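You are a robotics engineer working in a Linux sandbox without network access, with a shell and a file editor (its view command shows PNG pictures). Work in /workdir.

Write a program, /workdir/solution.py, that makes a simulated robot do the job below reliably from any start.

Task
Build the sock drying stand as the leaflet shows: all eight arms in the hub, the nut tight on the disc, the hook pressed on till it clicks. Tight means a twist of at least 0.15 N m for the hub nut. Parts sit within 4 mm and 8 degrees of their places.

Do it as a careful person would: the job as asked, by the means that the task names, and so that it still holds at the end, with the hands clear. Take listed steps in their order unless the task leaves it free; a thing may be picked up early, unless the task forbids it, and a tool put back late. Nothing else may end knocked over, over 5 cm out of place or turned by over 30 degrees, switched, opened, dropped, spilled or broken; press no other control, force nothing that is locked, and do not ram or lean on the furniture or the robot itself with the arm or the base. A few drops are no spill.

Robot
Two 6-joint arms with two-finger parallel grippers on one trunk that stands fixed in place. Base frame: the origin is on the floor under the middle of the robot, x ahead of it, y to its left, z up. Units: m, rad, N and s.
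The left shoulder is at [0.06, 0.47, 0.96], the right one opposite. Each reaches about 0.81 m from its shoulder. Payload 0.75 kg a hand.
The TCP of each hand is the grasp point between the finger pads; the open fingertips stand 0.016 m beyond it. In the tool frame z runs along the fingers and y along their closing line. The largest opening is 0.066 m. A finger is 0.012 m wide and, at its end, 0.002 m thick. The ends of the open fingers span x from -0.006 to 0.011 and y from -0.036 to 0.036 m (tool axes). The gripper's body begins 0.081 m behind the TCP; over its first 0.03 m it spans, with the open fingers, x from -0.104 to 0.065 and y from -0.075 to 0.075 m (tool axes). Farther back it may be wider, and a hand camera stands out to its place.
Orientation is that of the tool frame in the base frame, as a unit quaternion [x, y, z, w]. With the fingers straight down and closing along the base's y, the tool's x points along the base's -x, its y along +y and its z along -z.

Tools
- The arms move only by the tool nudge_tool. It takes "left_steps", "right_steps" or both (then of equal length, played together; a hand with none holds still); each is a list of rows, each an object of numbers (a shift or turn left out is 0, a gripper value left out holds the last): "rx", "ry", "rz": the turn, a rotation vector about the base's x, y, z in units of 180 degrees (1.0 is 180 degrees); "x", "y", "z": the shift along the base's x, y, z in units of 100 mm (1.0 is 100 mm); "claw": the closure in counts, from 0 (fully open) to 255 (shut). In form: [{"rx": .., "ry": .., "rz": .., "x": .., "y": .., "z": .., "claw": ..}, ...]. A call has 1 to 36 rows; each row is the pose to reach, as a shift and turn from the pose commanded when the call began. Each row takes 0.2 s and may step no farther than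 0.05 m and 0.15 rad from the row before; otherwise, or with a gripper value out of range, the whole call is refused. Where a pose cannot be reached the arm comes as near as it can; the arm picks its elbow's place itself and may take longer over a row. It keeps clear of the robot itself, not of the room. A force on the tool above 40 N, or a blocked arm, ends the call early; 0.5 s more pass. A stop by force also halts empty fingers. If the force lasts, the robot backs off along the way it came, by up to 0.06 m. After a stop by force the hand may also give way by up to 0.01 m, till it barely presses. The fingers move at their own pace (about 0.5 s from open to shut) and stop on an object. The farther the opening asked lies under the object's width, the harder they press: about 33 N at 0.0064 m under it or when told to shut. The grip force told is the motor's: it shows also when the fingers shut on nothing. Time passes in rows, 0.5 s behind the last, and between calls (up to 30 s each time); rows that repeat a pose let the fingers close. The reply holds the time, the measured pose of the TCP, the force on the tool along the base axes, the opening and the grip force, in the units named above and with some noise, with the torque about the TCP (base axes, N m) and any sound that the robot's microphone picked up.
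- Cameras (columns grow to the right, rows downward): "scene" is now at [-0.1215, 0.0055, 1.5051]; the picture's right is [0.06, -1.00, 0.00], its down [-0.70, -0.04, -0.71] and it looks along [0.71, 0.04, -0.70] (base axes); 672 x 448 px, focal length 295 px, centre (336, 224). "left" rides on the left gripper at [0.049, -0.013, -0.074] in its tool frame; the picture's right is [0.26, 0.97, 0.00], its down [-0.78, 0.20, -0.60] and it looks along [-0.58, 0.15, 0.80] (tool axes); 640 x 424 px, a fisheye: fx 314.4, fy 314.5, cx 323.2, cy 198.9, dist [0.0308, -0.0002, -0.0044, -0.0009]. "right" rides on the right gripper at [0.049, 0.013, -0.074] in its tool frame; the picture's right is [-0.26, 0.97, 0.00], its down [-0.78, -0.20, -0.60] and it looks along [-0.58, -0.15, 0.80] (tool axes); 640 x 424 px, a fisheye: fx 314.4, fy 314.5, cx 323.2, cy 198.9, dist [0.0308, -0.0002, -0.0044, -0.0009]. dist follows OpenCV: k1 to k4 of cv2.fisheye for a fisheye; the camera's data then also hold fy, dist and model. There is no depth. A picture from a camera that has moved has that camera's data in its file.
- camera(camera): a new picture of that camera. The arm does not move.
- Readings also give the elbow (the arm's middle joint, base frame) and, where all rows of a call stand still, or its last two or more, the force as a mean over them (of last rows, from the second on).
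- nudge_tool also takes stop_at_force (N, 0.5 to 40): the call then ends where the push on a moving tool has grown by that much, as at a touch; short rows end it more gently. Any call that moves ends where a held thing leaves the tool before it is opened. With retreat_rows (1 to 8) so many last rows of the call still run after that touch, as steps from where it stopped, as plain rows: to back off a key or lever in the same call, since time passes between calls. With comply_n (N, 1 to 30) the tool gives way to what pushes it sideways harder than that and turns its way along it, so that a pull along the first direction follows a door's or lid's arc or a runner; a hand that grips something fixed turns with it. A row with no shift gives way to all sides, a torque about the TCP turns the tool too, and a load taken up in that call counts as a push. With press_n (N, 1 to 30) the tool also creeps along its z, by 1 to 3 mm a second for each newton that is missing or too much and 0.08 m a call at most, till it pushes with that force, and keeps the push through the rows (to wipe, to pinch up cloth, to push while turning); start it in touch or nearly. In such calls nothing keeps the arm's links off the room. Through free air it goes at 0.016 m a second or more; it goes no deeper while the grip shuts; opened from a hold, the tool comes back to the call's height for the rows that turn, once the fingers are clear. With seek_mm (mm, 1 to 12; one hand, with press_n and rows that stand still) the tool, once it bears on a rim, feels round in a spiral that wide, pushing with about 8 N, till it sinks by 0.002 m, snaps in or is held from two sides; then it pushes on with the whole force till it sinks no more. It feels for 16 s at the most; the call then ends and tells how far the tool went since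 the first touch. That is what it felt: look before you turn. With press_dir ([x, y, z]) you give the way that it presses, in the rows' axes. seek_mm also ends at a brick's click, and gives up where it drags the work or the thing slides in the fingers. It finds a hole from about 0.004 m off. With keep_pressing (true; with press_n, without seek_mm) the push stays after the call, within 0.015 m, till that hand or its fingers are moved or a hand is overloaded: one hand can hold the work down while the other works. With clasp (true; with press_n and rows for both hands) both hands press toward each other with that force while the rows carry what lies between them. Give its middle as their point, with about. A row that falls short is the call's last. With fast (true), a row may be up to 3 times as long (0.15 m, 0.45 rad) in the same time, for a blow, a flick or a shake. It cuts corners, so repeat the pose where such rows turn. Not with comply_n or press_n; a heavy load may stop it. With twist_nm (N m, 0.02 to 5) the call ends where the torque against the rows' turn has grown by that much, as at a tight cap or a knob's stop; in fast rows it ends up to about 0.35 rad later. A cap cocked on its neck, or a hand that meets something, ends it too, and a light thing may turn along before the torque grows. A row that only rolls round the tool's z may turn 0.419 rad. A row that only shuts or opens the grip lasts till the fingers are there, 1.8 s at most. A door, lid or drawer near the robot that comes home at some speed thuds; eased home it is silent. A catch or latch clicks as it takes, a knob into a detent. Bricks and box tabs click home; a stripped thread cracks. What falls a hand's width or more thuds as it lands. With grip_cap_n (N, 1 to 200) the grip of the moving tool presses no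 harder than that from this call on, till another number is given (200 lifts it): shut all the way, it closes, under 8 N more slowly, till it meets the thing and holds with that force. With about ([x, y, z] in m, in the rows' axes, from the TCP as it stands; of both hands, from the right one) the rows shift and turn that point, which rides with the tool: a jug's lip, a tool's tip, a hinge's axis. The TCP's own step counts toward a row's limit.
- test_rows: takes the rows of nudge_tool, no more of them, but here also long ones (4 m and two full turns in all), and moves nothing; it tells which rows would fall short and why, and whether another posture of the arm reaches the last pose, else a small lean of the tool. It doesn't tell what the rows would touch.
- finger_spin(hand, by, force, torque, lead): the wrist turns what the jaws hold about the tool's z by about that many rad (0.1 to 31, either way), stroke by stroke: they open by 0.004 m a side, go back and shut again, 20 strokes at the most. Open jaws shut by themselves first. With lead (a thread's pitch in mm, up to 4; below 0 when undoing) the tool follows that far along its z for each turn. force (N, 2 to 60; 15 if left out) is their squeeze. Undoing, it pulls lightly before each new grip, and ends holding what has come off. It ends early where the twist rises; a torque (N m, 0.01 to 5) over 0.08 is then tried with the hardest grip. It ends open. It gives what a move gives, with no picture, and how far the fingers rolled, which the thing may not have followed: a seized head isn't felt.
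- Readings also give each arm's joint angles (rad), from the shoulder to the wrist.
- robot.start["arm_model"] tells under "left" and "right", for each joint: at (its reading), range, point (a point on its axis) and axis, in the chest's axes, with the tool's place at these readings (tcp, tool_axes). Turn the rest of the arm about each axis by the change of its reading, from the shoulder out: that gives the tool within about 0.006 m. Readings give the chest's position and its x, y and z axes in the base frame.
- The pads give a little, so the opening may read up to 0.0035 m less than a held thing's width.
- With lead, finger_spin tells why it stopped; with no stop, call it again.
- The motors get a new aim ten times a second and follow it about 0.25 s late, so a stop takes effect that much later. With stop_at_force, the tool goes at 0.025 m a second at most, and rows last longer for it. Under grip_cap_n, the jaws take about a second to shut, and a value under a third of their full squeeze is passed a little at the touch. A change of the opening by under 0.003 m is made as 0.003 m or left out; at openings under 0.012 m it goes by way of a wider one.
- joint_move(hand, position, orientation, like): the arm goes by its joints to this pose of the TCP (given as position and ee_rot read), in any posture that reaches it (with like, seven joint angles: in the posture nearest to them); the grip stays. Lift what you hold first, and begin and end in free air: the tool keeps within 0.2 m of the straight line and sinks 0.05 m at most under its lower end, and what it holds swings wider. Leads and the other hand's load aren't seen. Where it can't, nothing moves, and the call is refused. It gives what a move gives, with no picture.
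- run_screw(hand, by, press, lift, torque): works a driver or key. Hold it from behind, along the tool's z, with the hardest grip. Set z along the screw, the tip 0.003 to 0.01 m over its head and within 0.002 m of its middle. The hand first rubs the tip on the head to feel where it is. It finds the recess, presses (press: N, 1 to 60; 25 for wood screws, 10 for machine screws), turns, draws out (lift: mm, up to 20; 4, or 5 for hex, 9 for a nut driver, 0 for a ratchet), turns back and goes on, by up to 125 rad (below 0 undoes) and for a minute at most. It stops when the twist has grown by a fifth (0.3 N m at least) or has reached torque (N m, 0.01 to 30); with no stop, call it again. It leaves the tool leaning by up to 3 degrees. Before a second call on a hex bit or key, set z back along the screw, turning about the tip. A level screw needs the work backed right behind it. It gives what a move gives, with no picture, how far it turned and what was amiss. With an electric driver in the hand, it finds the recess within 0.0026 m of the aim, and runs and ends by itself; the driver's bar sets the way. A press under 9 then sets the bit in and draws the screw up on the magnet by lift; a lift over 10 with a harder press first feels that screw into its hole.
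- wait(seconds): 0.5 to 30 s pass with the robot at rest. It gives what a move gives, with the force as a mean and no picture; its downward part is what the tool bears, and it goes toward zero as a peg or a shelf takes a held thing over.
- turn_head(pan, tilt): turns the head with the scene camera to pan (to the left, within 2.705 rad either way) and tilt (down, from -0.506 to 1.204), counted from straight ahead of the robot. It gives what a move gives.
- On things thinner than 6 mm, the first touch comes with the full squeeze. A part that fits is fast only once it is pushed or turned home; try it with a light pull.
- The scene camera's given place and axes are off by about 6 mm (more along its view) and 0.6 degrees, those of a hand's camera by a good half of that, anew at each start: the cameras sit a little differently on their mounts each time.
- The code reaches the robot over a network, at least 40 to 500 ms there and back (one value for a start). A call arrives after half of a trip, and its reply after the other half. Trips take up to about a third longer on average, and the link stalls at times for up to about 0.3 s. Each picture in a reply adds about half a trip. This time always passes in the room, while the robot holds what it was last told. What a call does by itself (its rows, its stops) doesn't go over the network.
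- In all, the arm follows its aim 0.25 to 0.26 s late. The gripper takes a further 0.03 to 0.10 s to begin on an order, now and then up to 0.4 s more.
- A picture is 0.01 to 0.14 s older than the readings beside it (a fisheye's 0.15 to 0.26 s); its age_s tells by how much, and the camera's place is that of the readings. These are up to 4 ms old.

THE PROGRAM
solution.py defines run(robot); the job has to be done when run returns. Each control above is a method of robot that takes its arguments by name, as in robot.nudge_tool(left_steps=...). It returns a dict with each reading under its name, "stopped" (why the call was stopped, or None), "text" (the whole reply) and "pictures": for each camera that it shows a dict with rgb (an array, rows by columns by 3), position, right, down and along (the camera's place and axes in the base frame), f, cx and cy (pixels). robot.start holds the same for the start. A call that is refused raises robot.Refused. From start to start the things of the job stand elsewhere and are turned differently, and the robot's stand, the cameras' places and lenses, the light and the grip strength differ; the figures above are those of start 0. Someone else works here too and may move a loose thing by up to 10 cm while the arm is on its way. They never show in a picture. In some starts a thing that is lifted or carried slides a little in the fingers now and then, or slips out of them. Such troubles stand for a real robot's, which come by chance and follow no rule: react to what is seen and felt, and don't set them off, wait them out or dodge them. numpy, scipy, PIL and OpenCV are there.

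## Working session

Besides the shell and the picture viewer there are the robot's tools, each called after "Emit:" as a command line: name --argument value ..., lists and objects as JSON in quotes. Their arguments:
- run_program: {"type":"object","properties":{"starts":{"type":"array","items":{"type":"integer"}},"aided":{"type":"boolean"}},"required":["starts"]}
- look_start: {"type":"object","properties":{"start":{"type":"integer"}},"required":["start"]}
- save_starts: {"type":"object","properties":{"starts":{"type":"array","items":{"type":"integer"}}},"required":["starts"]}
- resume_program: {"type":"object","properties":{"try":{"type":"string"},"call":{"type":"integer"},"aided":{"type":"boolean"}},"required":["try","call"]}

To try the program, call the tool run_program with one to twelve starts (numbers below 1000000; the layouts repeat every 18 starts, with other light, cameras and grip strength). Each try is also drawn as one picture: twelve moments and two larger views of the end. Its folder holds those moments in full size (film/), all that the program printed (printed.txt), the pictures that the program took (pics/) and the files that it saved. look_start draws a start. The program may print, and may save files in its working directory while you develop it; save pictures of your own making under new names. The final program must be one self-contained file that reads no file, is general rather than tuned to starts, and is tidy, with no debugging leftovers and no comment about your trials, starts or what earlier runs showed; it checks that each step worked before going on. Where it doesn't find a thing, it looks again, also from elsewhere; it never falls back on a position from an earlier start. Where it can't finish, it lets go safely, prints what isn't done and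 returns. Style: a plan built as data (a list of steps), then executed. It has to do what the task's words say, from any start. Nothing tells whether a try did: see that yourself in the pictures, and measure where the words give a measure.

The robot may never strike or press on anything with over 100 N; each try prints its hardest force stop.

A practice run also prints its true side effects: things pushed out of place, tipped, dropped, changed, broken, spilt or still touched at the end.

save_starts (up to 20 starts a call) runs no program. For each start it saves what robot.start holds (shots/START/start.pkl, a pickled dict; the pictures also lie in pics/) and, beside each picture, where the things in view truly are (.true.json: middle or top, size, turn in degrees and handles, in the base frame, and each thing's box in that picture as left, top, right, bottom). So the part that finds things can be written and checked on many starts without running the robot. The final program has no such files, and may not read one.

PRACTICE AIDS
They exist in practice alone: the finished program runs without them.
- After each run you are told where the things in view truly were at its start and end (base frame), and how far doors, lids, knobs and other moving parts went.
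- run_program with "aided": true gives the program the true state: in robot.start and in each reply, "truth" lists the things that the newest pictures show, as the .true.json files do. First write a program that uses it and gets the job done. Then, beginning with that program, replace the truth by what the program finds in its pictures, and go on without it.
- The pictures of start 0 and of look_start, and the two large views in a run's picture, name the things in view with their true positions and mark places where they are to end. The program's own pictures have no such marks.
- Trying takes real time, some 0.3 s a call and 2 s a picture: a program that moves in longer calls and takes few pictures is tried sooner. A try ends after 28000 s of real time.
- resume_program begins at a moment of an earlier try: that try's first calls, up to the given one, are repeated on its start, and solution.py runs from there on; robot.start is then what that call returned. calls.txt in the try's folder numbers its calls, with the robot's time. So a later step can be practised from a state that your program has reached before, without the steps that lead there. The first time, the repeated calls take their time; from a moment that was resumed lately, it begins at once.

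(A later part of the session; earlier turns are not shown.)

```bash
cd /workdir && wc -l src/* && ls . dev
```

```text
  131 src/10_geometry.py
  153 src/15_shapes.py
   69 src/18_parts.py
   59 src/20_pictures.py
   90 src/30_calibration.py
  154 src/35_fitting.py
  201 src/40_search.py
  258 src/50_robot.py
  156 src/55_bench.py
  184 src/60_moves.py
  213 src/65_handling.py
  218 src/70_building.py
 1886 total
.:
__pycache__
build.sh
d.sh
dev
pics
runs
shots
solution.py
src
start0

dev:
base0.py
calib.py
calls.py
cam0.py
e1.py
e10.py
e11.py
e2.py
e3.py
e4.py
e5.py
e6.py
e7.py
e8.py
e9.py
fitkin.py
fits.py
kin0.py
lag.py
layouts.py
lib.py
log.py
models.py
resume.py
sfm.py
state.py
sub.py
```

```bash
cd /workdir && cat src/70_building.py && cat dev/e11.py && cat dev/e7.py
```

```text
# ---------------------------------------------------------------- building the stand

@dataclasses.dataclass(eq=False)
class Joint:
    """How a part goes onto the stand. Its seats are poses in the base, all equally good."""
    part: Kind
    base: Kind
    seats: list
    tip: tuple
    depth: float
    force: float
    watch_from: tuple = ()
    grips: list = None


def turned(T, count):
    return [T @ turn("z", 2 * np.pi * k / count) for k in range(count)]


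POLE_IN_FOOT = Joint(POLE, FOOT, turned(shift(z=0.016), 4), (0, 0, 0), 0.045, 12, (35, 25, 45))
HUB_ON_POLE = Joint(HUB, POLE, turned(shift(z=0.112), 4), (0, 0, 0), 0.038, 12, (-25, -18, -32))
ARM_IN_HUB = [Joint(PEG_ARM, HUB, [turn("z", angle * DEG) @ shift(0.0194, 0, 0.0614)], (0, 0, -0.017), 0.017, 6, (20, 30, 10))
              for angle in (0, 180, 90, 270, 45, 225, 135, 315)]
DISC_ON_HUB = Joint(DISC, HUB, turned(shift(z=0.075), 24), (0, 0, 0), 0.022, 3, (10, 20, 0))
NUT_ON_DISC = Joint(NUT, DISC, turned(shift(z=0.0096), 24), (0, 0, 0), 0.011, 3, (10, 20, 0),
                    grips((0, 0, 10), 29, FLATS, range(-15, 16, 3), 10, lambda lean: (lean / 10) ** 2))
HOOK_ON_NUT = Joint(HOOK, NUT, turned(shift(z=0.0188), 24), (0, 0, 0), 0.0094, 30, (10, 20, 0))
EASY_REACH = 0.525
HOVER = 0.018


class Builder(Handler):
    """Puts the stand together."""

    def working_spot(self):
        """Where to slide the foot next: into easy reach of the arm at the rack, and as near as can be to the other."""
        bench, foot, rack = self.bench, self.bench.the(FOOT), self.bench.the(RACK)
        here = foot.pose[:3, 3]
        spots = np.vstack([here, self.free_spots(foot, 0.083, overhang=0.035)[0]])
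        way = here + np.linspace(0, 1, 12)[:, None, None] * (spots - here)
        near = self.nearer_arm(rack.middle)
        own, other = (np.linalg.norm((spots - arm.shoulder[:3, 3])[:, :2], axis=1) for arm in (near, self.other(near)))
        cost = (8 * np.maximum(own - EASY_REACH, 0) + np.maximum(other - EASY_REACH, 0)
                + 4 * np.maximum(0.08 - bench.inset(spots), 0) + 2 * np.maximum(0.3 - spots[:, 0], 0)
                + 0.15 * np.linalg.norm(spots - here, axis=1))
        for thing in bench.things:
            if thing is not foot and thing.pose is not None:
                gaps = footprint_gap(thing.kind.shape, thing.pose, way)
                wanted = 0.11 if thing.kind in (RACK, BOARD, PEG_ARM) else 0.21
                cost += 2 * np.maximum(wanted - gaps[-1], 0) + 10 * (gaps.min(0) < min(0.083, gaps[0, 0] - MM))
        return spots[cost.argmin()] if cost.min() < cost[0] - 0.09 else None

    def place_foot(self):
        """Slides the foot, which is too heavy to lift, to where the arms can work on it."""
        foot = self.bench.the(FOOT)
        for _ in range(5):
            spot = self.working_spot()
            dbg('foot from', fmt(foot.pose[:3, 3] * 1e3), 'to', spot, [np.linalg.norm((foot.middle - a.shoulder[:3, 3])[:2]).round(3) for a in self.arms])
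            if spot is None:
                foot.holder = FOOT
                return
            way = spot - foot.pose[:3, 3]
            outward = spot - self.nearer_arm(self.bench.the(RACK).middle).shoulder[:3, 3]
            twist = wrapped(heading(outward) + np.pi / 8 - heading(foot.pose[:3, 0]), np.pi / 4)
            choices = [dataclasses.replace(grip, cost=2 - 2 * (unit(way) @ (foot.pose @ grip.pose)[:3, 1]) ** 2)
                       for grip in GRIPS[FOOT]]
            sites = [self.site(foot, [T], 0, choices) for T in (foot.pose, nudged(foot.pose, np.r_[way, twist * UP]))]
            carry = best_carry(*sites)
            if not carry:
                raise Failure("no grip suits the foot")
            arm, grip = self.arms[carry[1]], choices[carry[2]]
            self.grasp(arm, foot, grip)
            way = spot - foot.pose[:3, 3]
            self.drag(arm, way * min(1, 0.13 / (1 + grip.cost) / np.linalg.norm(way)), twist)
            self.let_go(arm)
            foot.pose = shift(*foot.pose[:2, 3], self.bench.height) @ turn("z", heading(foot.pose[:3, 0]))
            if not self.inspect(foot, [9 * MM, 9 * MM, MM, 0.004, 0.004, 0.15], arm):
                foot.lose()
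                self.seek(foot)

    @staticmethod
    def drag(arm, way, twist):
        """Draws the held thing along the table, with as much pull as it takes."""
        start, whole, pull = arm.tool(), np.r_[way[:2], 0, twist * UP], 6.0
        for _ in range(25):
            here = arm.tool()[:3, 3]
            left = (start[:3, 3] + whole[:3] - here) * [1, 1, 0]
            if np.linalg.norm(left) < 0.01 or left @ way < 0 or pull > 24:
                return
            stride = min(0.035, 0.8 * np.linalg.norm(left))
            T = nudged(start, whole * np.clip(1 - (np.linalg.norm(left) - stride) / np.linalg.norm(way), 0, 1))
            T[:2, 3] = (here + stride * unit(left))[:2]
            arm.glide(T, 0.09, pull * unit(left))
            lag = stride - (arm.tool()[:3, 3] - here) @ unit(left)
            dbg('   drag', '%.1f' % pull, fmt(left * 1e3), 'lag %.1f' % (lag * 1e3), fmt(between(T, arm.tool()) * 1e3), arm.reading('ft_force'), arm.opening())
            pull += np.clip(150 * lag, -2, 2) + 0.7 * (lag > 0.8 * stride)

    def see_joint(self, arm, joint, helper, doubt=1.0):
        """Finds the held part and the part that is to take it, as the carrying arm sees them from where it is."""
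        views = [self.rig.look(hand.side) for hand in (arm, helper) if hand]
        views[0].stray = 0.2 * MM
        if helper:
            views[1].stray = 2 * MM
        for view, stray in zip(views, self.see_hold(arm, views).strays):
            view.pose, view.stray = pose(-stray) @ view.pose, 0.3 * MM
        base = self.bench.the(joint.base)
        mouth = pose(apply(base.pose @ joint.seats[0], np.add(joint.tip, joint.depth * UP)))
        if not self.bench.refit(base, views, doubt * np.array([1.8 * MM, 1.8 * MM, 1.4 * MM, 0.008, 0.008, 0.05]), mouth):
            raise Failure(f"the {base.kind.name} is not where it was")
        return views

    def see_socket(self, arm, view):
        """Tells whether the square socket under the held hub is turned by an eighth from where it was taken to be."""
        T, spread = arm.tool() @ arm.hold, [0.3 * MM] * 3 + [0.005] * 3
        merits = [fit(HUB_SOCKET, T @ turn("z", angle), spread, [view], self.bench.screens(arm.held), T, 1).merit
                  for angle in (0, np.pi / 4)]
        dbg('   socket', merits)
        return merits[1] > merits[0]

    def hover_over(self, arm, joint):
        """Carries the held part over the seat that suits its hold best. Returns that, and a hand that watches."""
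        base, thing, helper = self.bench.the(joint.base), arm.held, self.other(arm)
        held = [Grip(inverse(arm.hold), arm.opening(), 0)]
        site = self.site(thing, [base.pose @ seat for seat in joint.seats], joint.depth + HOVER, held)
        site.costs[self.arms.index(helper)] = np.inf
        carry = best_carry(site, site)
        if not carry:
            raise Failure(f"the {thing.kind.name} cannot be fitted as it is held")
        seat = joint.seats[carry[3][0]]
        home = base.pose @ seat @ inverse(arm.hold)
        self.park(helper)
        self.travel(arm, shift(z=joint.depth + HOVER) @ home)
        mouth = apply(base.pose @ seat, joint.tip) + joint.depth * UP
        lowest = arm.bodies(arm.solve(home), jaw_gap(arm.opening()))
        lengthwise = (base.pose @ seat)[:3, 0] * (joint.part is PEG_ARM)
        return seat, helper if self.watch(helper, mouth, joint.watch_from, keep_from=lowest, across=lengthwise) else None

    def line_up(self, arm, joint):
        """Brings the held part just over a seat. Returns that seat, and a hand that watches."""
        def hover(gap):
            return self.bench.the(joint.base).pose @ seat @ shift(z=joint.depth + gap) @ inverse(arm.hold)

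        seat, helper = self.hover_over(arm, joint)
        views = self.see_joint(arm, joint, helper)
        if joint.part is HUB and helper and self.see_socket(arm, views[1]):
            arm.hold = arm.hold @ turn("z", np.pi / 4)
            seat, helper = self.hover_over(arm, joint)
            self.see_joint(arm, joint, helper)
        arm.glide(hover(0.009), 0.05)
        arm.settle(hover(0.005), (1.5 * MM, 2 * MM, 0.02), apply(arm.hold, joint.tip), 3)
        self.see_joint(arm, joint, helper, 0.35)
        arm.settle(hover(0.002), (0.5 * MM, 1.2 * MM, 0.015), apply(arm.hold, joint.tip), 4)
        return seat, helper

    @staticmethod
    def feel_in(arm, joint, home):
        """Lowers the part and, while it stands on the rim, slides it about under a light push. Tells whether it sank."""
        tip = pose(apply(arm.hold, joint.tip))
        rim = pose((home @ tip)[:3, 3] + joint.depth * UP, arm.tool()[:3, :3])
        for k in range(12):
            aside = 0.6 * MM * np.sqrt(k) * np.array([np.cos(2.4 * k), np.sin(2.4 * k)])
            q = arm.solve(nudged(rim, np.r_[aside, -4.5 * MM, 0, 0, 0.016 * np.sqrt(k) * (-1) ** k]) @ inverse(tip))
            if q is not None:
                arm.hop(*arm.aims([q], -min(0.4 * k, 1.2) * UP))
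            dbg('      feel', fmt(1e3 * between(rim, arm.tool() @ tip)), arm.reading('ft_force'))
            if (arm.tool() @ tip)[2, 3] < rim[2, 3] - 3.3 * MM:
                return True
        return False

    @staticmethod
    def push_home(arm, joint, home):
        """Guides the part down, and pushes and rocks it where it sticks. Tells how far it stays over its seat."""
        def height():
            return arm.tool()[2, 3] - home[2, 3]

        push, stuck = 0.5, 0
        while height() > (2 * MM if stuck else 0.5 * MM) and stuck < 5:
            before = height()
            rock = min(stuck, 2) * MM * np.array([np.cos(2.4 * stuck), np.sin(2.4 * stuck)])
            arm.press(shift(*rock, max(before - (0.004 if stuck else 0.015), -MM)) @ home, push, 0.04)
            dbg('      push', push, fmt(1e3 * between(home, arm.tool())), arm.reading('ft_force'))
            if before - height() < 1.5 * MM:
                push, stuck = push + joint.force / 4, stuck + 1
        return height()

    def part_for(self, joint):
        """The part for a joint. Of the arms: one near the stand that leaves a handy arm for each later pocket."""
        base = self.bench.the(joint.base)
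        parts = [thing for thing in self.bench.things if thing.kind is joint.part and not thing.fitted]
        at_hand = [thing for thing in parts if thing.pose is None or any(arm.held is thing for arm in self.arms)]
        if at_hand or len(parts) == 1:
            return (at_hand + parts)[0]
        liking = np.array([grip.cost for grip in GRIPS[joint.part]])[:, None]
        sources = [self.source(thing).costs + liking for thing in parts]
        ends = [self.site(parts[0], [base.pose @ later.seats[0]], joint.depth + HOVER).costs
                for later in ARM_IN_HUB[ARM_IN_HUB.index(joint):]]
        costs = np.array([[min(np.min(source + end), 9) for source in sources] for end in ends])
        costs[0] += [2 * np.linalg.norm(thing.middle - base.middle) for thing in parts]
        return parts[linear_sum_assignment(costs)[1][0]]

    def mount(self, joint):
        thing, base = self.part_for(joint), self.bench.the(joint.base)
        arm = next((arm for arm in self.arms if arm.held is thing), None)
        arm = arm or self.fetch(thing, [base.pose @ seat for seat in joint.seats], joint.depth + HOVER, joint.grips)
        seat, helper = self.line_up(arm, joint)
        home = base.pose @ seat @ inverse(arm.hold)
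        if not self.feel_in(arm, joint, home):
            arm.glide(shift(z=joint.depth + HOVER) @ home)
            raise Failure(f"the {joint.part.name} does not find its way in")
        self.push_home(arm, joint, home)
        self.let_go(arm)
        views = [self.rig.look(hand.side) for hand in (arm, helper) if hand]
        self.bench.refit(base, views, [1.5 * MM, 1.5 * MM, 1.5 * MM, 0.006, 0.006, 0.03])
        self.bench.refit(thing, views, [1.5 * MM, 1.5 * MM, 3 * MM, 0.02, 0.02, 0.03])
        dbg('   seated', fmt(1e3 * between(np.eye(4), inverse(base.pose @ seat) @ thing.pose)))
        thing.holder = FOOT


def experiment(robot):
    w=Builder(robot); w.seek(w.bench.the(HUB)); joint=HOOK_ON_NUT; thing,base=w.part_for(joint),w.bench.the(NUT)
    w.inspect(base,[2*MM,2*MM,MM,0.005,0.005,0.3])
    arm=w.fetch(thing,[base.pose@s for s in joint.seats],joint.depth+HOVER,joint.grips)
    seat,helper=w.line_up(arm,joint); mark('lined')
    home=base.pose@seat@inverse(arm.hold); tip=pose(apply(arm.hold,joint.tip))
    def see(tag):
        dbg('EXP',tag,fmt(1e3*between(home@tip,arm.tool()@tip)),arm.reading('ft_force'),arm.opening())
    w.feel_in(arm,joint,home); w.rig.look(helper.side); truth('hook'); mark('on')
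    q=arm.joints()
    for f in range(3,31,3):
        r=arm.play(arm.aims([q],-f*UP)); see(f)
        if 'click' in r['text']: break
    w.rig.look(helper.side); truth('hook'); w.let_go(arm); w.rig.look(helper.side); truth('hook','nut')
def experiment(robot):
    w=Builder(robot); M=lambda j:(lambda:w.mount(j))
    steps=[('bearings',w.get_bearings),('foot',w.place_foot),('pole',M(POLE_IN_FOOT)),('hub',M(HUB_ON_POLE))]+[(f'arm{k}',M(j)) for k,j in enumerate(ARM_IN_HUB)]+[('disc',M(DISC_ON_HUB))]
    k=[n for n,_ in steps].index(FROM)+1 if RESUME else 0
    for n,f in steps[k:]:
        try: f()
        except Failure as e: print(str(e)); f()
        truth('pole','hub','disc','arm') if n=='disc' else 0; mark(n)
        if n==UNTIL: break
UNTIL='disc'
```

```bash
cd /workdir && cat src/50_robot.py src/55_bench.py
```

```text
# ---------------------------------------------------------------- the robot

OPEN = 0.066
STIFFNESS = np.array([50.0, 130, 130, 20, 40, 25])
IDLE_FRICTION = np.array([0.21, 0.2, 0.25, 0.045, 0.09, 0.11])
LOAD_FRICTION = np.array([0, 0.57, 0.55, 0, 0.1, 0])


class Arm:
    """One arm. Joint angles and tool poses are the true ones, as far as the calibration knows them."""

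    def __init__(self, rig, side):
        self.rig, self.side = rig, side
        start = rig.readings
        model = start["arm_model"][side]
        self.sign = np.array([1 if axis == "y" else np.sign(model["axis"][0][2]) for axis, _ in CHAIN])
        self.limits = np.delete(model["range"], 2, 0) + [0.04, -0.04]
        self.limits[2, 0], self.limits[4, 0] = 0.38, 0.25
        self.shoulder_read = pose(np.round(np.add(start["chest position"], model["point"][1]), 2))
        self.mount_read = inverse(self.tool_read()) @ View(side, start["pictures"][side]).read
        self.aim = self.offset = np.zeros(6)
        self.calibrate(np.zeros(18))
        self.way, self.trim = np.zeros(6), np.zeros(6)
        self.in_step = self.by_joints = False
        self.held = self.hold = None

    def calibrate(self, errors):
        self.aim, self.offset = self.aim + errors[:6] - self.offset, errors[:6]
        self.mount = nudged(self.mount_read, errors[6:12])
        self.shoulder = nudged(self.shoulder_read, errors[12:])

    def reading(self, name):
        return np.array(self.rig.readings[f"{self.side}_{name}"], float)

    def tool_read(self):
        return pose(self.reading("position"), Rotation.from_quat(self.reading("ee_rot")).as_matrix())

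    def joints(self):
        """The joint angles, made finer by the reading of the tool's position."""
        q = np.delete(self.reading("joint angles"), 2) * self.sign
        where = forward(self.shoulder_read, q)[0][:3, 3]
        J = jacobian(self.shoulder_read, q, where)[:3]
        return q + J.T @ np.linalg.solve(J @ J.T + 0.02 * np.eye(3), self.reading("position") - where) + self.offset

    def tool(self, q=None):
        return forward(self.shoulder, self.joints() if q is None else q)[0]

    def opening(self):
        return float(self.reading("gripper_width"))

    def solve(self, T):
        """Joint angles for a tool pose, or None where it is out of reach or near a singular posture."""
        q = backward(self.shoulder, T)
        return q if self.margin(q) >= 0 else None

    def reach(self, T):
        q = self.solve(T)
        if q is None:
            raise Failure(f"the {self.side} arm cannot reach there")
        return q

    def margin(self, q):
        """How far the nearest joint is from its limit."""
        return np.minimum(q - self.offset - self.limits[:, 0], self.limits[:, 1] - q + self.offset).min(-1)

    def strain(self, T):
        """How awkward tool poses are for the arm: about 0 if easy, 1 near a limit or stretched, infinite beyond."""
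        q = backward(self.shoulder, T)
        margin = self.margin(q)
        return np.where(margin > 0.04, np.exp((0.1 - margin) / 0.12) + 2 * np.maximum(1.25 - q[..., 2], 0) ** 2, np.inf)

    def sag(self, q):
        """How far each joint comes to rest from its aim under the arm's own weight."""
        T, points, _ = forward(self.shoulder, q)
        weights = ((points[4], 1.6, 3), (apply(T, [0, 0, -0.1]), 2.9, 5))
        torque = sum(-weight * jacobian(self.shoulder, q, point)[2] * (np.arange(6) < bearers)
                     for point, weight, bearers in weights)
        return torque / STIFFNESS

    def dead_band(self, q):
        """How far each joint trails its aim through friction, which grows with the load."""
        return IDLE_FRICTION / STIFFNESS + LOAD_FRICTION * np.abs(self.sag(q))

    def bodies(self, q=None, opening=None):
        """The fingers, the palm, the forearm and the upper arm."""
        q = self.joints() if q is None else q
        T, points, _ = forward(self.shoulder, q)
        upper = self.shoulder @ turn("z", q[0]) @ turn("y", q[1])
        forearm = pose(points[4], (upper @ turn("y", q[2]))[:3, :3])
        hand = hand_bodies(T, self.opening() if opening is None else opening)
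        return hand + [(FOREARM_LINK, forearm), (UPPER_LINK, upper)]

    def hop(self, aim):
        """Sets the aim by the joints, which is more exact than rows are."""
        T = forward(self.shoulder_read, aim - self.offset)[0]
        reply = self.rig.call("joint_move", hand=self.side, position=T[:3, 3].tolist(),
                              orientation=Rotation.from_matrix(T[:3, :3]).as_quat().tolist(),
                              like=np.insert((aim - self.offset) * self.sign, 2, 0).tolist())
        self.aim, self.in_step, self.by_joints = aim, True, True
        if reply["stopped"]:
            self.lose_step()
            raise Stopped(reply["stopped"])

    def jump(self, q):
        self.hop(q - self.sag(q))

    def play(self, aims, speed=0.2, opening=None, **options):
        """Moves the aim through these joint angles. Returns the last reply."""
        path = [self.aim]
        for aim in aims:
            start = path[-1]
            for count in itertools.count(int(np.abs(aim - start).max() / 0.2) + 1):
                piece = np.linspace(start, aim, count + 1)
                tools = [self.tool(q) for q in piece]
                steps = np.array([between(a, b) for a, b in zip(tools, tools[1:])]).reshape(-1, 2, 3)
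                if np.all(np.linalg.norm(steps, axis=2) <= [0.2 * speed, 0.145]):
                    break
            path.extend(piece[1:])
        path += path[-1:] * np.searchsorted([0.003, 0.015], np.linalg.norm(steps[-1], axis=1) @ [1, 0.1])
        for first in range(1, len(path), 36):
            begin = forward(self.shoulder_read, self.aim - self.offset)[0]
            steps = [between(begin, forward(self.shoulder_read, q - self.offset)[0]) for q in path[first:first + 36]]
            rows = [dict(zip(("x", "y", "z", "rx", "ry", "rz"), np.r_[s[:3] * 10, s[3:] / np.pi].tolist()))
                    for s in steps]
            if opening is not None:
                rows[0]["claw"] = round(255 * (1 - min(opening, OPEN) / OPEN))
            reply = self.rig.call("nudge_tool", **{self.side + "_steps": rows}, **options)
            self.aim, self.by_joints = path[first + len(rows) - 1], False
            if reply["stopped"] or any(words in reply["text"] for words in ("out of reach", "would meet")):
                self.lose_step()
                raise Stopped(reply["stopped"] or f"the {self.side} arm fell short")
        return reply

    def lose_step(self):
        """After a stop the robot aims at where it stood, which is known only roughly."""
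        self.aim, self.in_step, self.by_joints = self.joints(), False, False

    def aims(self, path, force=None):
        """The aims that draw the joints along this path against friction and weight, and add a force at the tool."""
        aims, last = [], self.joints()
        for q in path:
            moves = np.abs(q - last) > 0.0012
            self.way, last = np.where(moves, np.sign(q - last), self.way), np.where(moves, q, last)
            aims.append(q - self.sag(q) + self.way * self.dead_band(q) + self.trim)
            if force is not None:
                aims[-1] += force @ jacobian(self.shoulder, q, self.tool(q)[:3, 3])[:3] / STIFFNESS
        return aims

    def straight(self, T):
        """Joint angles along the straight line to a tool pose."""
        start = self.tool()
        step = between(start, T)
        count = int(max(np.linalg.norm(step[:3]) / 0.02, np.linalg.norm(step[3:]) / 0.12)) + 1
        return [self.reach(nudged(start, step * (k + 1) / count)) for k in range(count)]

    def glide(self, T, speed=0.12, force=None, **options):
        return self.play(self.aims(self.straight(T), force), speed, **options)

    def press(self, T, push, speed):
        """Goes straight to a pose and then bears down on what is there."""
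        path = self.straight(T)
        return self.play(self.aims(path) + self.aims(path[-1:], -push * UP), speed)

    def settle(self, T, slack, point=(0, 0, 0), tries=6):
        """In free air, brings a point of the tool within slack (sideways, in height, in turn) of its place at T."""
        if not self.by_joints:
            self.hop(*self.aims([self.reach(T)]))
        for _ in range(tries):
            miss = between(self.tool() @ pose(point), T @ pose(point)) / np.repeat(slack, [2, 1, 3])
            if max(np.linalg.norm(miss[:2]), abs(miss[2]), np.linalg.norm(miss[3:])) < 1:
                break
            self.correct(T, slack, point)
        self.take_trim()
        dbg('      settled', _, fmt(between(self.tool() @ pose(point), T @ pose(point)) * 1e3), '| trim', fmt(self.trim * 1e3, '%.0f'))

    def take_trim(self):
        """Notes how far the aim lies from where weight and friction alone would put it."""
        q = self.joints()
        self.trim = self.aim - (q - self.sag(q) + self.way * self.dead_band(q))
        self.trim /= max(1, np.abs(self.trim).max() / 0.05)

    def correct(self, T, slack, point):
        """One small move toward T: the one with the least expected miss, as a joint that turns back lands less surely."""
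        q, scale, options = self.joints(), 1 / np.repeat(slack, [2, 1, 3]), []
        here = self.tool(q) @ pose(point)
        miss, J = scale * between(here, T @ pose(point)), scale[:, None] * jacobian(self.shoulder, q, here[:3, 3])
        for used in itertools.product((0, 1), repeat=3):
            free = J * (used + (1, 1, 1))
            move = np.linalg.solve(free.T @ free + 10 * np.eye(6), free.T @ miss)
            scatter = np.where(move * self.way < 0, 0.3 * self.dead_band(q), 0.0007) * (move != 0)
            options.append((np.sum((J @ move - miss) ** 2) + np.sum((J * scatter) ** 2), move))
        self.take_trim()
        self.hop(*self.aims([q + min(options, key=lambda option: option[0])[1]]))

    def relax(self, opening=None):
        """Takes all strain out of the arm where it stands."""
        self.way = np.zeros(6)
        self.play(self.aims([self.joints()]), opening=opening)

    def grip(self, opening, **options):
        self.play([self.aim], opening=opening, **options)


class Rig:
    """The robot: its latest readings, its two arms and its cameras."""

    def __init__(self, robot):
        self.robot, self.readings = robot, robot.start
        self.arms = {side: Arm(self, side) for side in ("left", "right")}
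        self.head_mount = np.eye(4)

    def call(self, name, **arguments):
        try:
            reply = getattr(self.robot, name)(**arguments)
        except self.robot.Refused as refusal:
            raise Failure(f"{name} was refused: {refusal}") from refusal
        if "left_position" in reply:
            self.readings = reply
        return reply

    def camera_pose(self, view):
        if view.camera == "scene":
            return view.read @ self.head_mount
        arm = self.arms[view.camera]
        return arm.tool(view.joints + arm.offset) @ arm.mount

    def look(self, camera):
        view = View(camera, self.call("camera", camera=camera)["pictures"][camera])
        for arm in self.arms.values():
            q = arm.joints()
            if arm.side == camera:
                exact = backward(arm.shoulder_read, view.read @ inverse(arm.mount_read))
                if np.abs(exact + arm.offset - q).max() < 0.05:
                    q = exact + arm.offset
                view.joints, view.tool = q - arm.offset, arm.tool(q)
                view.screens += [(shape, T, 0.8 * MM) for shape, T in hand_bodies(view.tool, arm.opening() + 3.6 * MM)[:2]]
            else:
                view.screens += [(shape, T, 2 * MM) for shape, T in arm.bodies(q, arm.opening() + 4 * MM)]
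        view.pose = self.camera_pose(view)
        return view

    def calibrate(self, views):
        """Finds the joints' offsets and how the arms and cameras sit, from pictures of a room at rest."""
        def camera_poses(errors):
            self.head_mount = nudged(np.eye(4), errors[:6])
            for arm, own in zip(self.arms.values(), errors[6:].reshape(2, -1)):
                arm.calibrate(own)
            return [self.camera_pose(view) for view in views]

        spread = np.repeat([8 * MM, 0.01] + [0.02, 0.04, 3 * MM, 0.006, 2 * MM, 0.005] * 2, 3)
        errors, agreeing = bundle_adjust(feature_tracks(views), camera_poses, spread)
        for view, T in zip(views, camera_poses(errors)):
            moved = T @ inverse(view.pose)
            view.screens = [(shape, moved @ U, margin) for shape, U, margin in view.screens]
            view.pose = T
        return agreeing


# ---------------------------------------------------------------- what stands where

FOUND = 0.3


@dataclasses.dataclass(eq=False)
class Thing:
    """A thing and its pose, if that is known. Its holder is the foot, the rack or the board that it is stuck in."""
    kind: Kind
    pose: np.ndarray = None
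    last_seen: np.ndarray = None
    holder: Kind = None

    @property
    def middle(self):
        return apply(self.pose, self.kind.shape.ball[0])

    @property
    def fitted(self):
        return self.holder is FOOT

    def lose(self):
        self.last_seen, self.pose, self.holder = self.middle, None, None


class Bench:
    """The table, the things on it, and the robot's own fixed parts."""

    def __init__(self, rig):
        self.rig = rig
        kinds = [FOOT, RACK, BOARD, LEAFLET, POLE, HUB, DISC, NUT, HOOK] + [PEG_ARM] * 8
        self.things = [Thing(kind) for kind in kinds]
        self.height = self.rim = self.table_edge = None
        shoulders = [arm.shoulder_read for arm in rig.arms.values()]
        self.fixed = [(block(-400, 118, -590, 590, -200, -125), np.mean(shoulders, 0))]
        self.fixed += [(drum(88, -125, -35) + drum(60, -35, 35), T) for T in shoulders]

    def the(self, kind):
        return next(thing for thing in self.things if thing.kind is kind)

    def bodies(self, *but):
        """The things whose places are known, other than these and those in the hands."""
        but += tuple(arm.held for arm in self.rig.arms.values())
        return [(thing.kind.shape, thing.pose) for thing in self.things if thing.pose is not None and thing not in but]

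    def screens(self, but=None):
        held = [body for arm in self.rig.arms.values() if arm.held is not but for body in self.load(arm)]
        return [(shape, T, 0.3 * MM) for shape, T in self.bodies(but) + held]

    def load(self, arm, q=None):
        return [(arm.held.kind.shape, arm.tool(q) @ arm.hold)] if arm.held else []

    def room(self, bodies, others, enough=0.03):
        """The least gap from the bodies to the others, the table and the robot's fixed parts."""
        lowest = min(apply(T, shape.corners)[:, 2].min() for shape, T in bodies)
        return clearance(bodies, others + self.fixed, min(enough, lowest - self.height))

    def inset(self, points):
        """How far inside the table's rim the points are."""
        return -np.max(points[..., :2] @ self.rim[:, :2].T + self.rim[:, 2], -1)

    def refit(self, thing, views, spread, frame=None, at=None, wider=None):
        """Corrects a thing's pose from new views, within the wider spread if that fits clearly better.

        Returns the fit, or None if the views do not show the thing there."""
        screens, at = self.screens(thing), thing.pose if at is None else at
        found = fit(thing.kind.shape, at, spread, views, screens, frame)
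        if wider is not None:
            farther = fit(thing.kind.shape, at, wider, views, screens, frame, tries=6)
            dbg('   wider', 'm %.2f s %.0f' % (farther.merit, farther.support), fmt(1e3 * between(at, farther.pose))) if farther.merit > 1.04 * found.merit else 0
            found = farther if farther.merit > 1.15 * found.merit else found
        dbg('   refit', thing.kind.name, 'm %.2f s %.0f' % (found.merit, found.support), fmt(1e3 * between(at, found.pose)), note(views, thing.kind, found))
        if found.merit < FOUND or (teal_share(thing.kind, found.pose, views, screens) > 0.4) != thing.kind.teal:
            return None
        self.move(thing, found.pose)
        return found

    def move(self, thing, T):
        for part in self.group(thing):
            if part is not thing:
                part.pose = T @ inverse(thing.pose) @ part.pose
        thing.pose = T

    def find(self, thing, relief, heights=None, kind=None):
        """Seeks a thing in its holder, if it has one, and then wherever it may rest."""
        if thing.fitted:
            return self.find_stand(relief)
        for holder, T in self.holders(thing):
            views = best_views(relief.views, apply(T, thing.kind.shape.ball[0]))
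            if self.refit(thing, views, [1.5 * MM] * 3 + [0.02] * 3, at=T):
                thing.holder = holder
                break
        else:
            kind = kind or thing.kind
            heights = [self.height, self.height + 8 * MM] if heights is None else heights
            found = search(kind, relief, heights, self.bodies(*self.group(thing)))
            dbg('   search', kind.name, 'm %.2f s %.0f' % (found.merit, found.support), found.pose is not None and fmt(found.pose[:3, 3] * 1e3))
            if found.merit < FOUND + 0.06:
                return False
            self.move(thing, found.pose)
        relief.explain(thing.kind.shape, thing.pose)
        return True

    def find_stand(self, relief):
        """Seeks what has been built so far: the foot first, and then how the whole is turned."""
        foot, best = self.the(FOOT), Fit(None)
        whole = joined(part.kind.shape.at(inverse(foot.pose) @ part.pose) for part in self.group(foot))
        screens = [(*body, 0) for body in self.bodies(*self.group(foot))]
        spread, yaw = [3 * MM, 3 * MM, MM, 0.004, 0.004, 0.03], heading(foot.pose[:3, 0])
        for T in relief.guesses(FOOT, FOOT.rests[0], [self.height], each=1):
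            views = best_views(relief.views, T[:3, 3], 4)
            place = pose(fit(FOOT.shape, T, spread, views, screens).pose[:3, 3])
            T = ranked(whole, [place @ turn("z", yaw + angle * DEG) for angle in range(-44, 45, 2)], views, screens)[0]
            best = max(best, fit(whole, T, spread, views, screens, T), key=lambda found: found.merit)
        dbg('   stand', 'm %.2f s %.0f' % (best.merit, best.support), best.pose is not None and fmt(between(foot.pose, best.pose) * 1e3))
        if best.merit > FOUND - 0.05:
            self.move(foot, best.pose)
        return best.merit > FOUND - 0.05

    def group(self, thing):
        """The thing and all that goes with it."""
        return [part for part in self.things if part is thing or part.holder is (FOOT if thing.fitted else thing.kind)]

    def find_near(self, thing, views, spot):
        relief = Relief(best_views(views, spot, 6) or views, spot[:2] + np.array([[-0.2], [0.2]]) * (1 + (thing.kind is RACK) / 2))
        for shape, T in self.bodies(*self.group(thing)) + [(self.table_edge, np.eye(4))]:
            relief.explain(shape, T)
        return self.find(thing, relief)

    def holders(self, thing):
        """The free places of the cup or the rack that are made for this thing."""
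        holder, places = {POLE: (BOARD, [CUP]), PEG_ARM: (RACK, RACK_SLOTS)}.get(thing.kind, (BOARD, []))
        if self.the(holder).pose is None:
            return []
        taken = [T[:3, 3] for shape, T in self.bodies(thing) if shape is thing.kind.shape]
        places = [self.the(holder).pose @ place for place in places]
        return [(holder, T) for T in places if all(np.linalg.norm(T[:3, 3] - other) > 0.015 for other in taken)]

    def survey(self, views):
        """Finds the table's height and rim, and as many of the things as the views show."""
        relief, foot = Relief(views), self.the(FOOT)
        shoulder_height = self.fixed[0][1][2, 3]
        if not self.find(foot, relief, shoulder_height - np.arange(0.15, 0.29, LAYER)):
            raise Failure("the foot is not to be seen")
        self.height = foot.pose[2, 3]
        rim = relief.table_top(self.height, foot.middle)
        self.rim, self.table_edge = ConvexHull(rim).equations, loop(np.insert(rim, 2, self.height, 1) / MM)
        relief.explain(self.table_edge, np.eye(4))
        full_rack = Kind("full rack", RACK.shape + joined(PEG_ARM.shape.at(slot) for slot in RACK_SLOTS), 1)
        for kind, looks in ((RACK, full_rack), (BOARD, BOARD), (LEAFLET, LEAFLET)):
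            self.find(self.the(kind), relief, [self.height], looks)
        self.height = np.median([T[2, 3] for _, T in self.bodies(self.the(LEAFLET))])
        for thing in self.things[4:]:
            self.find(thing, relief)
```

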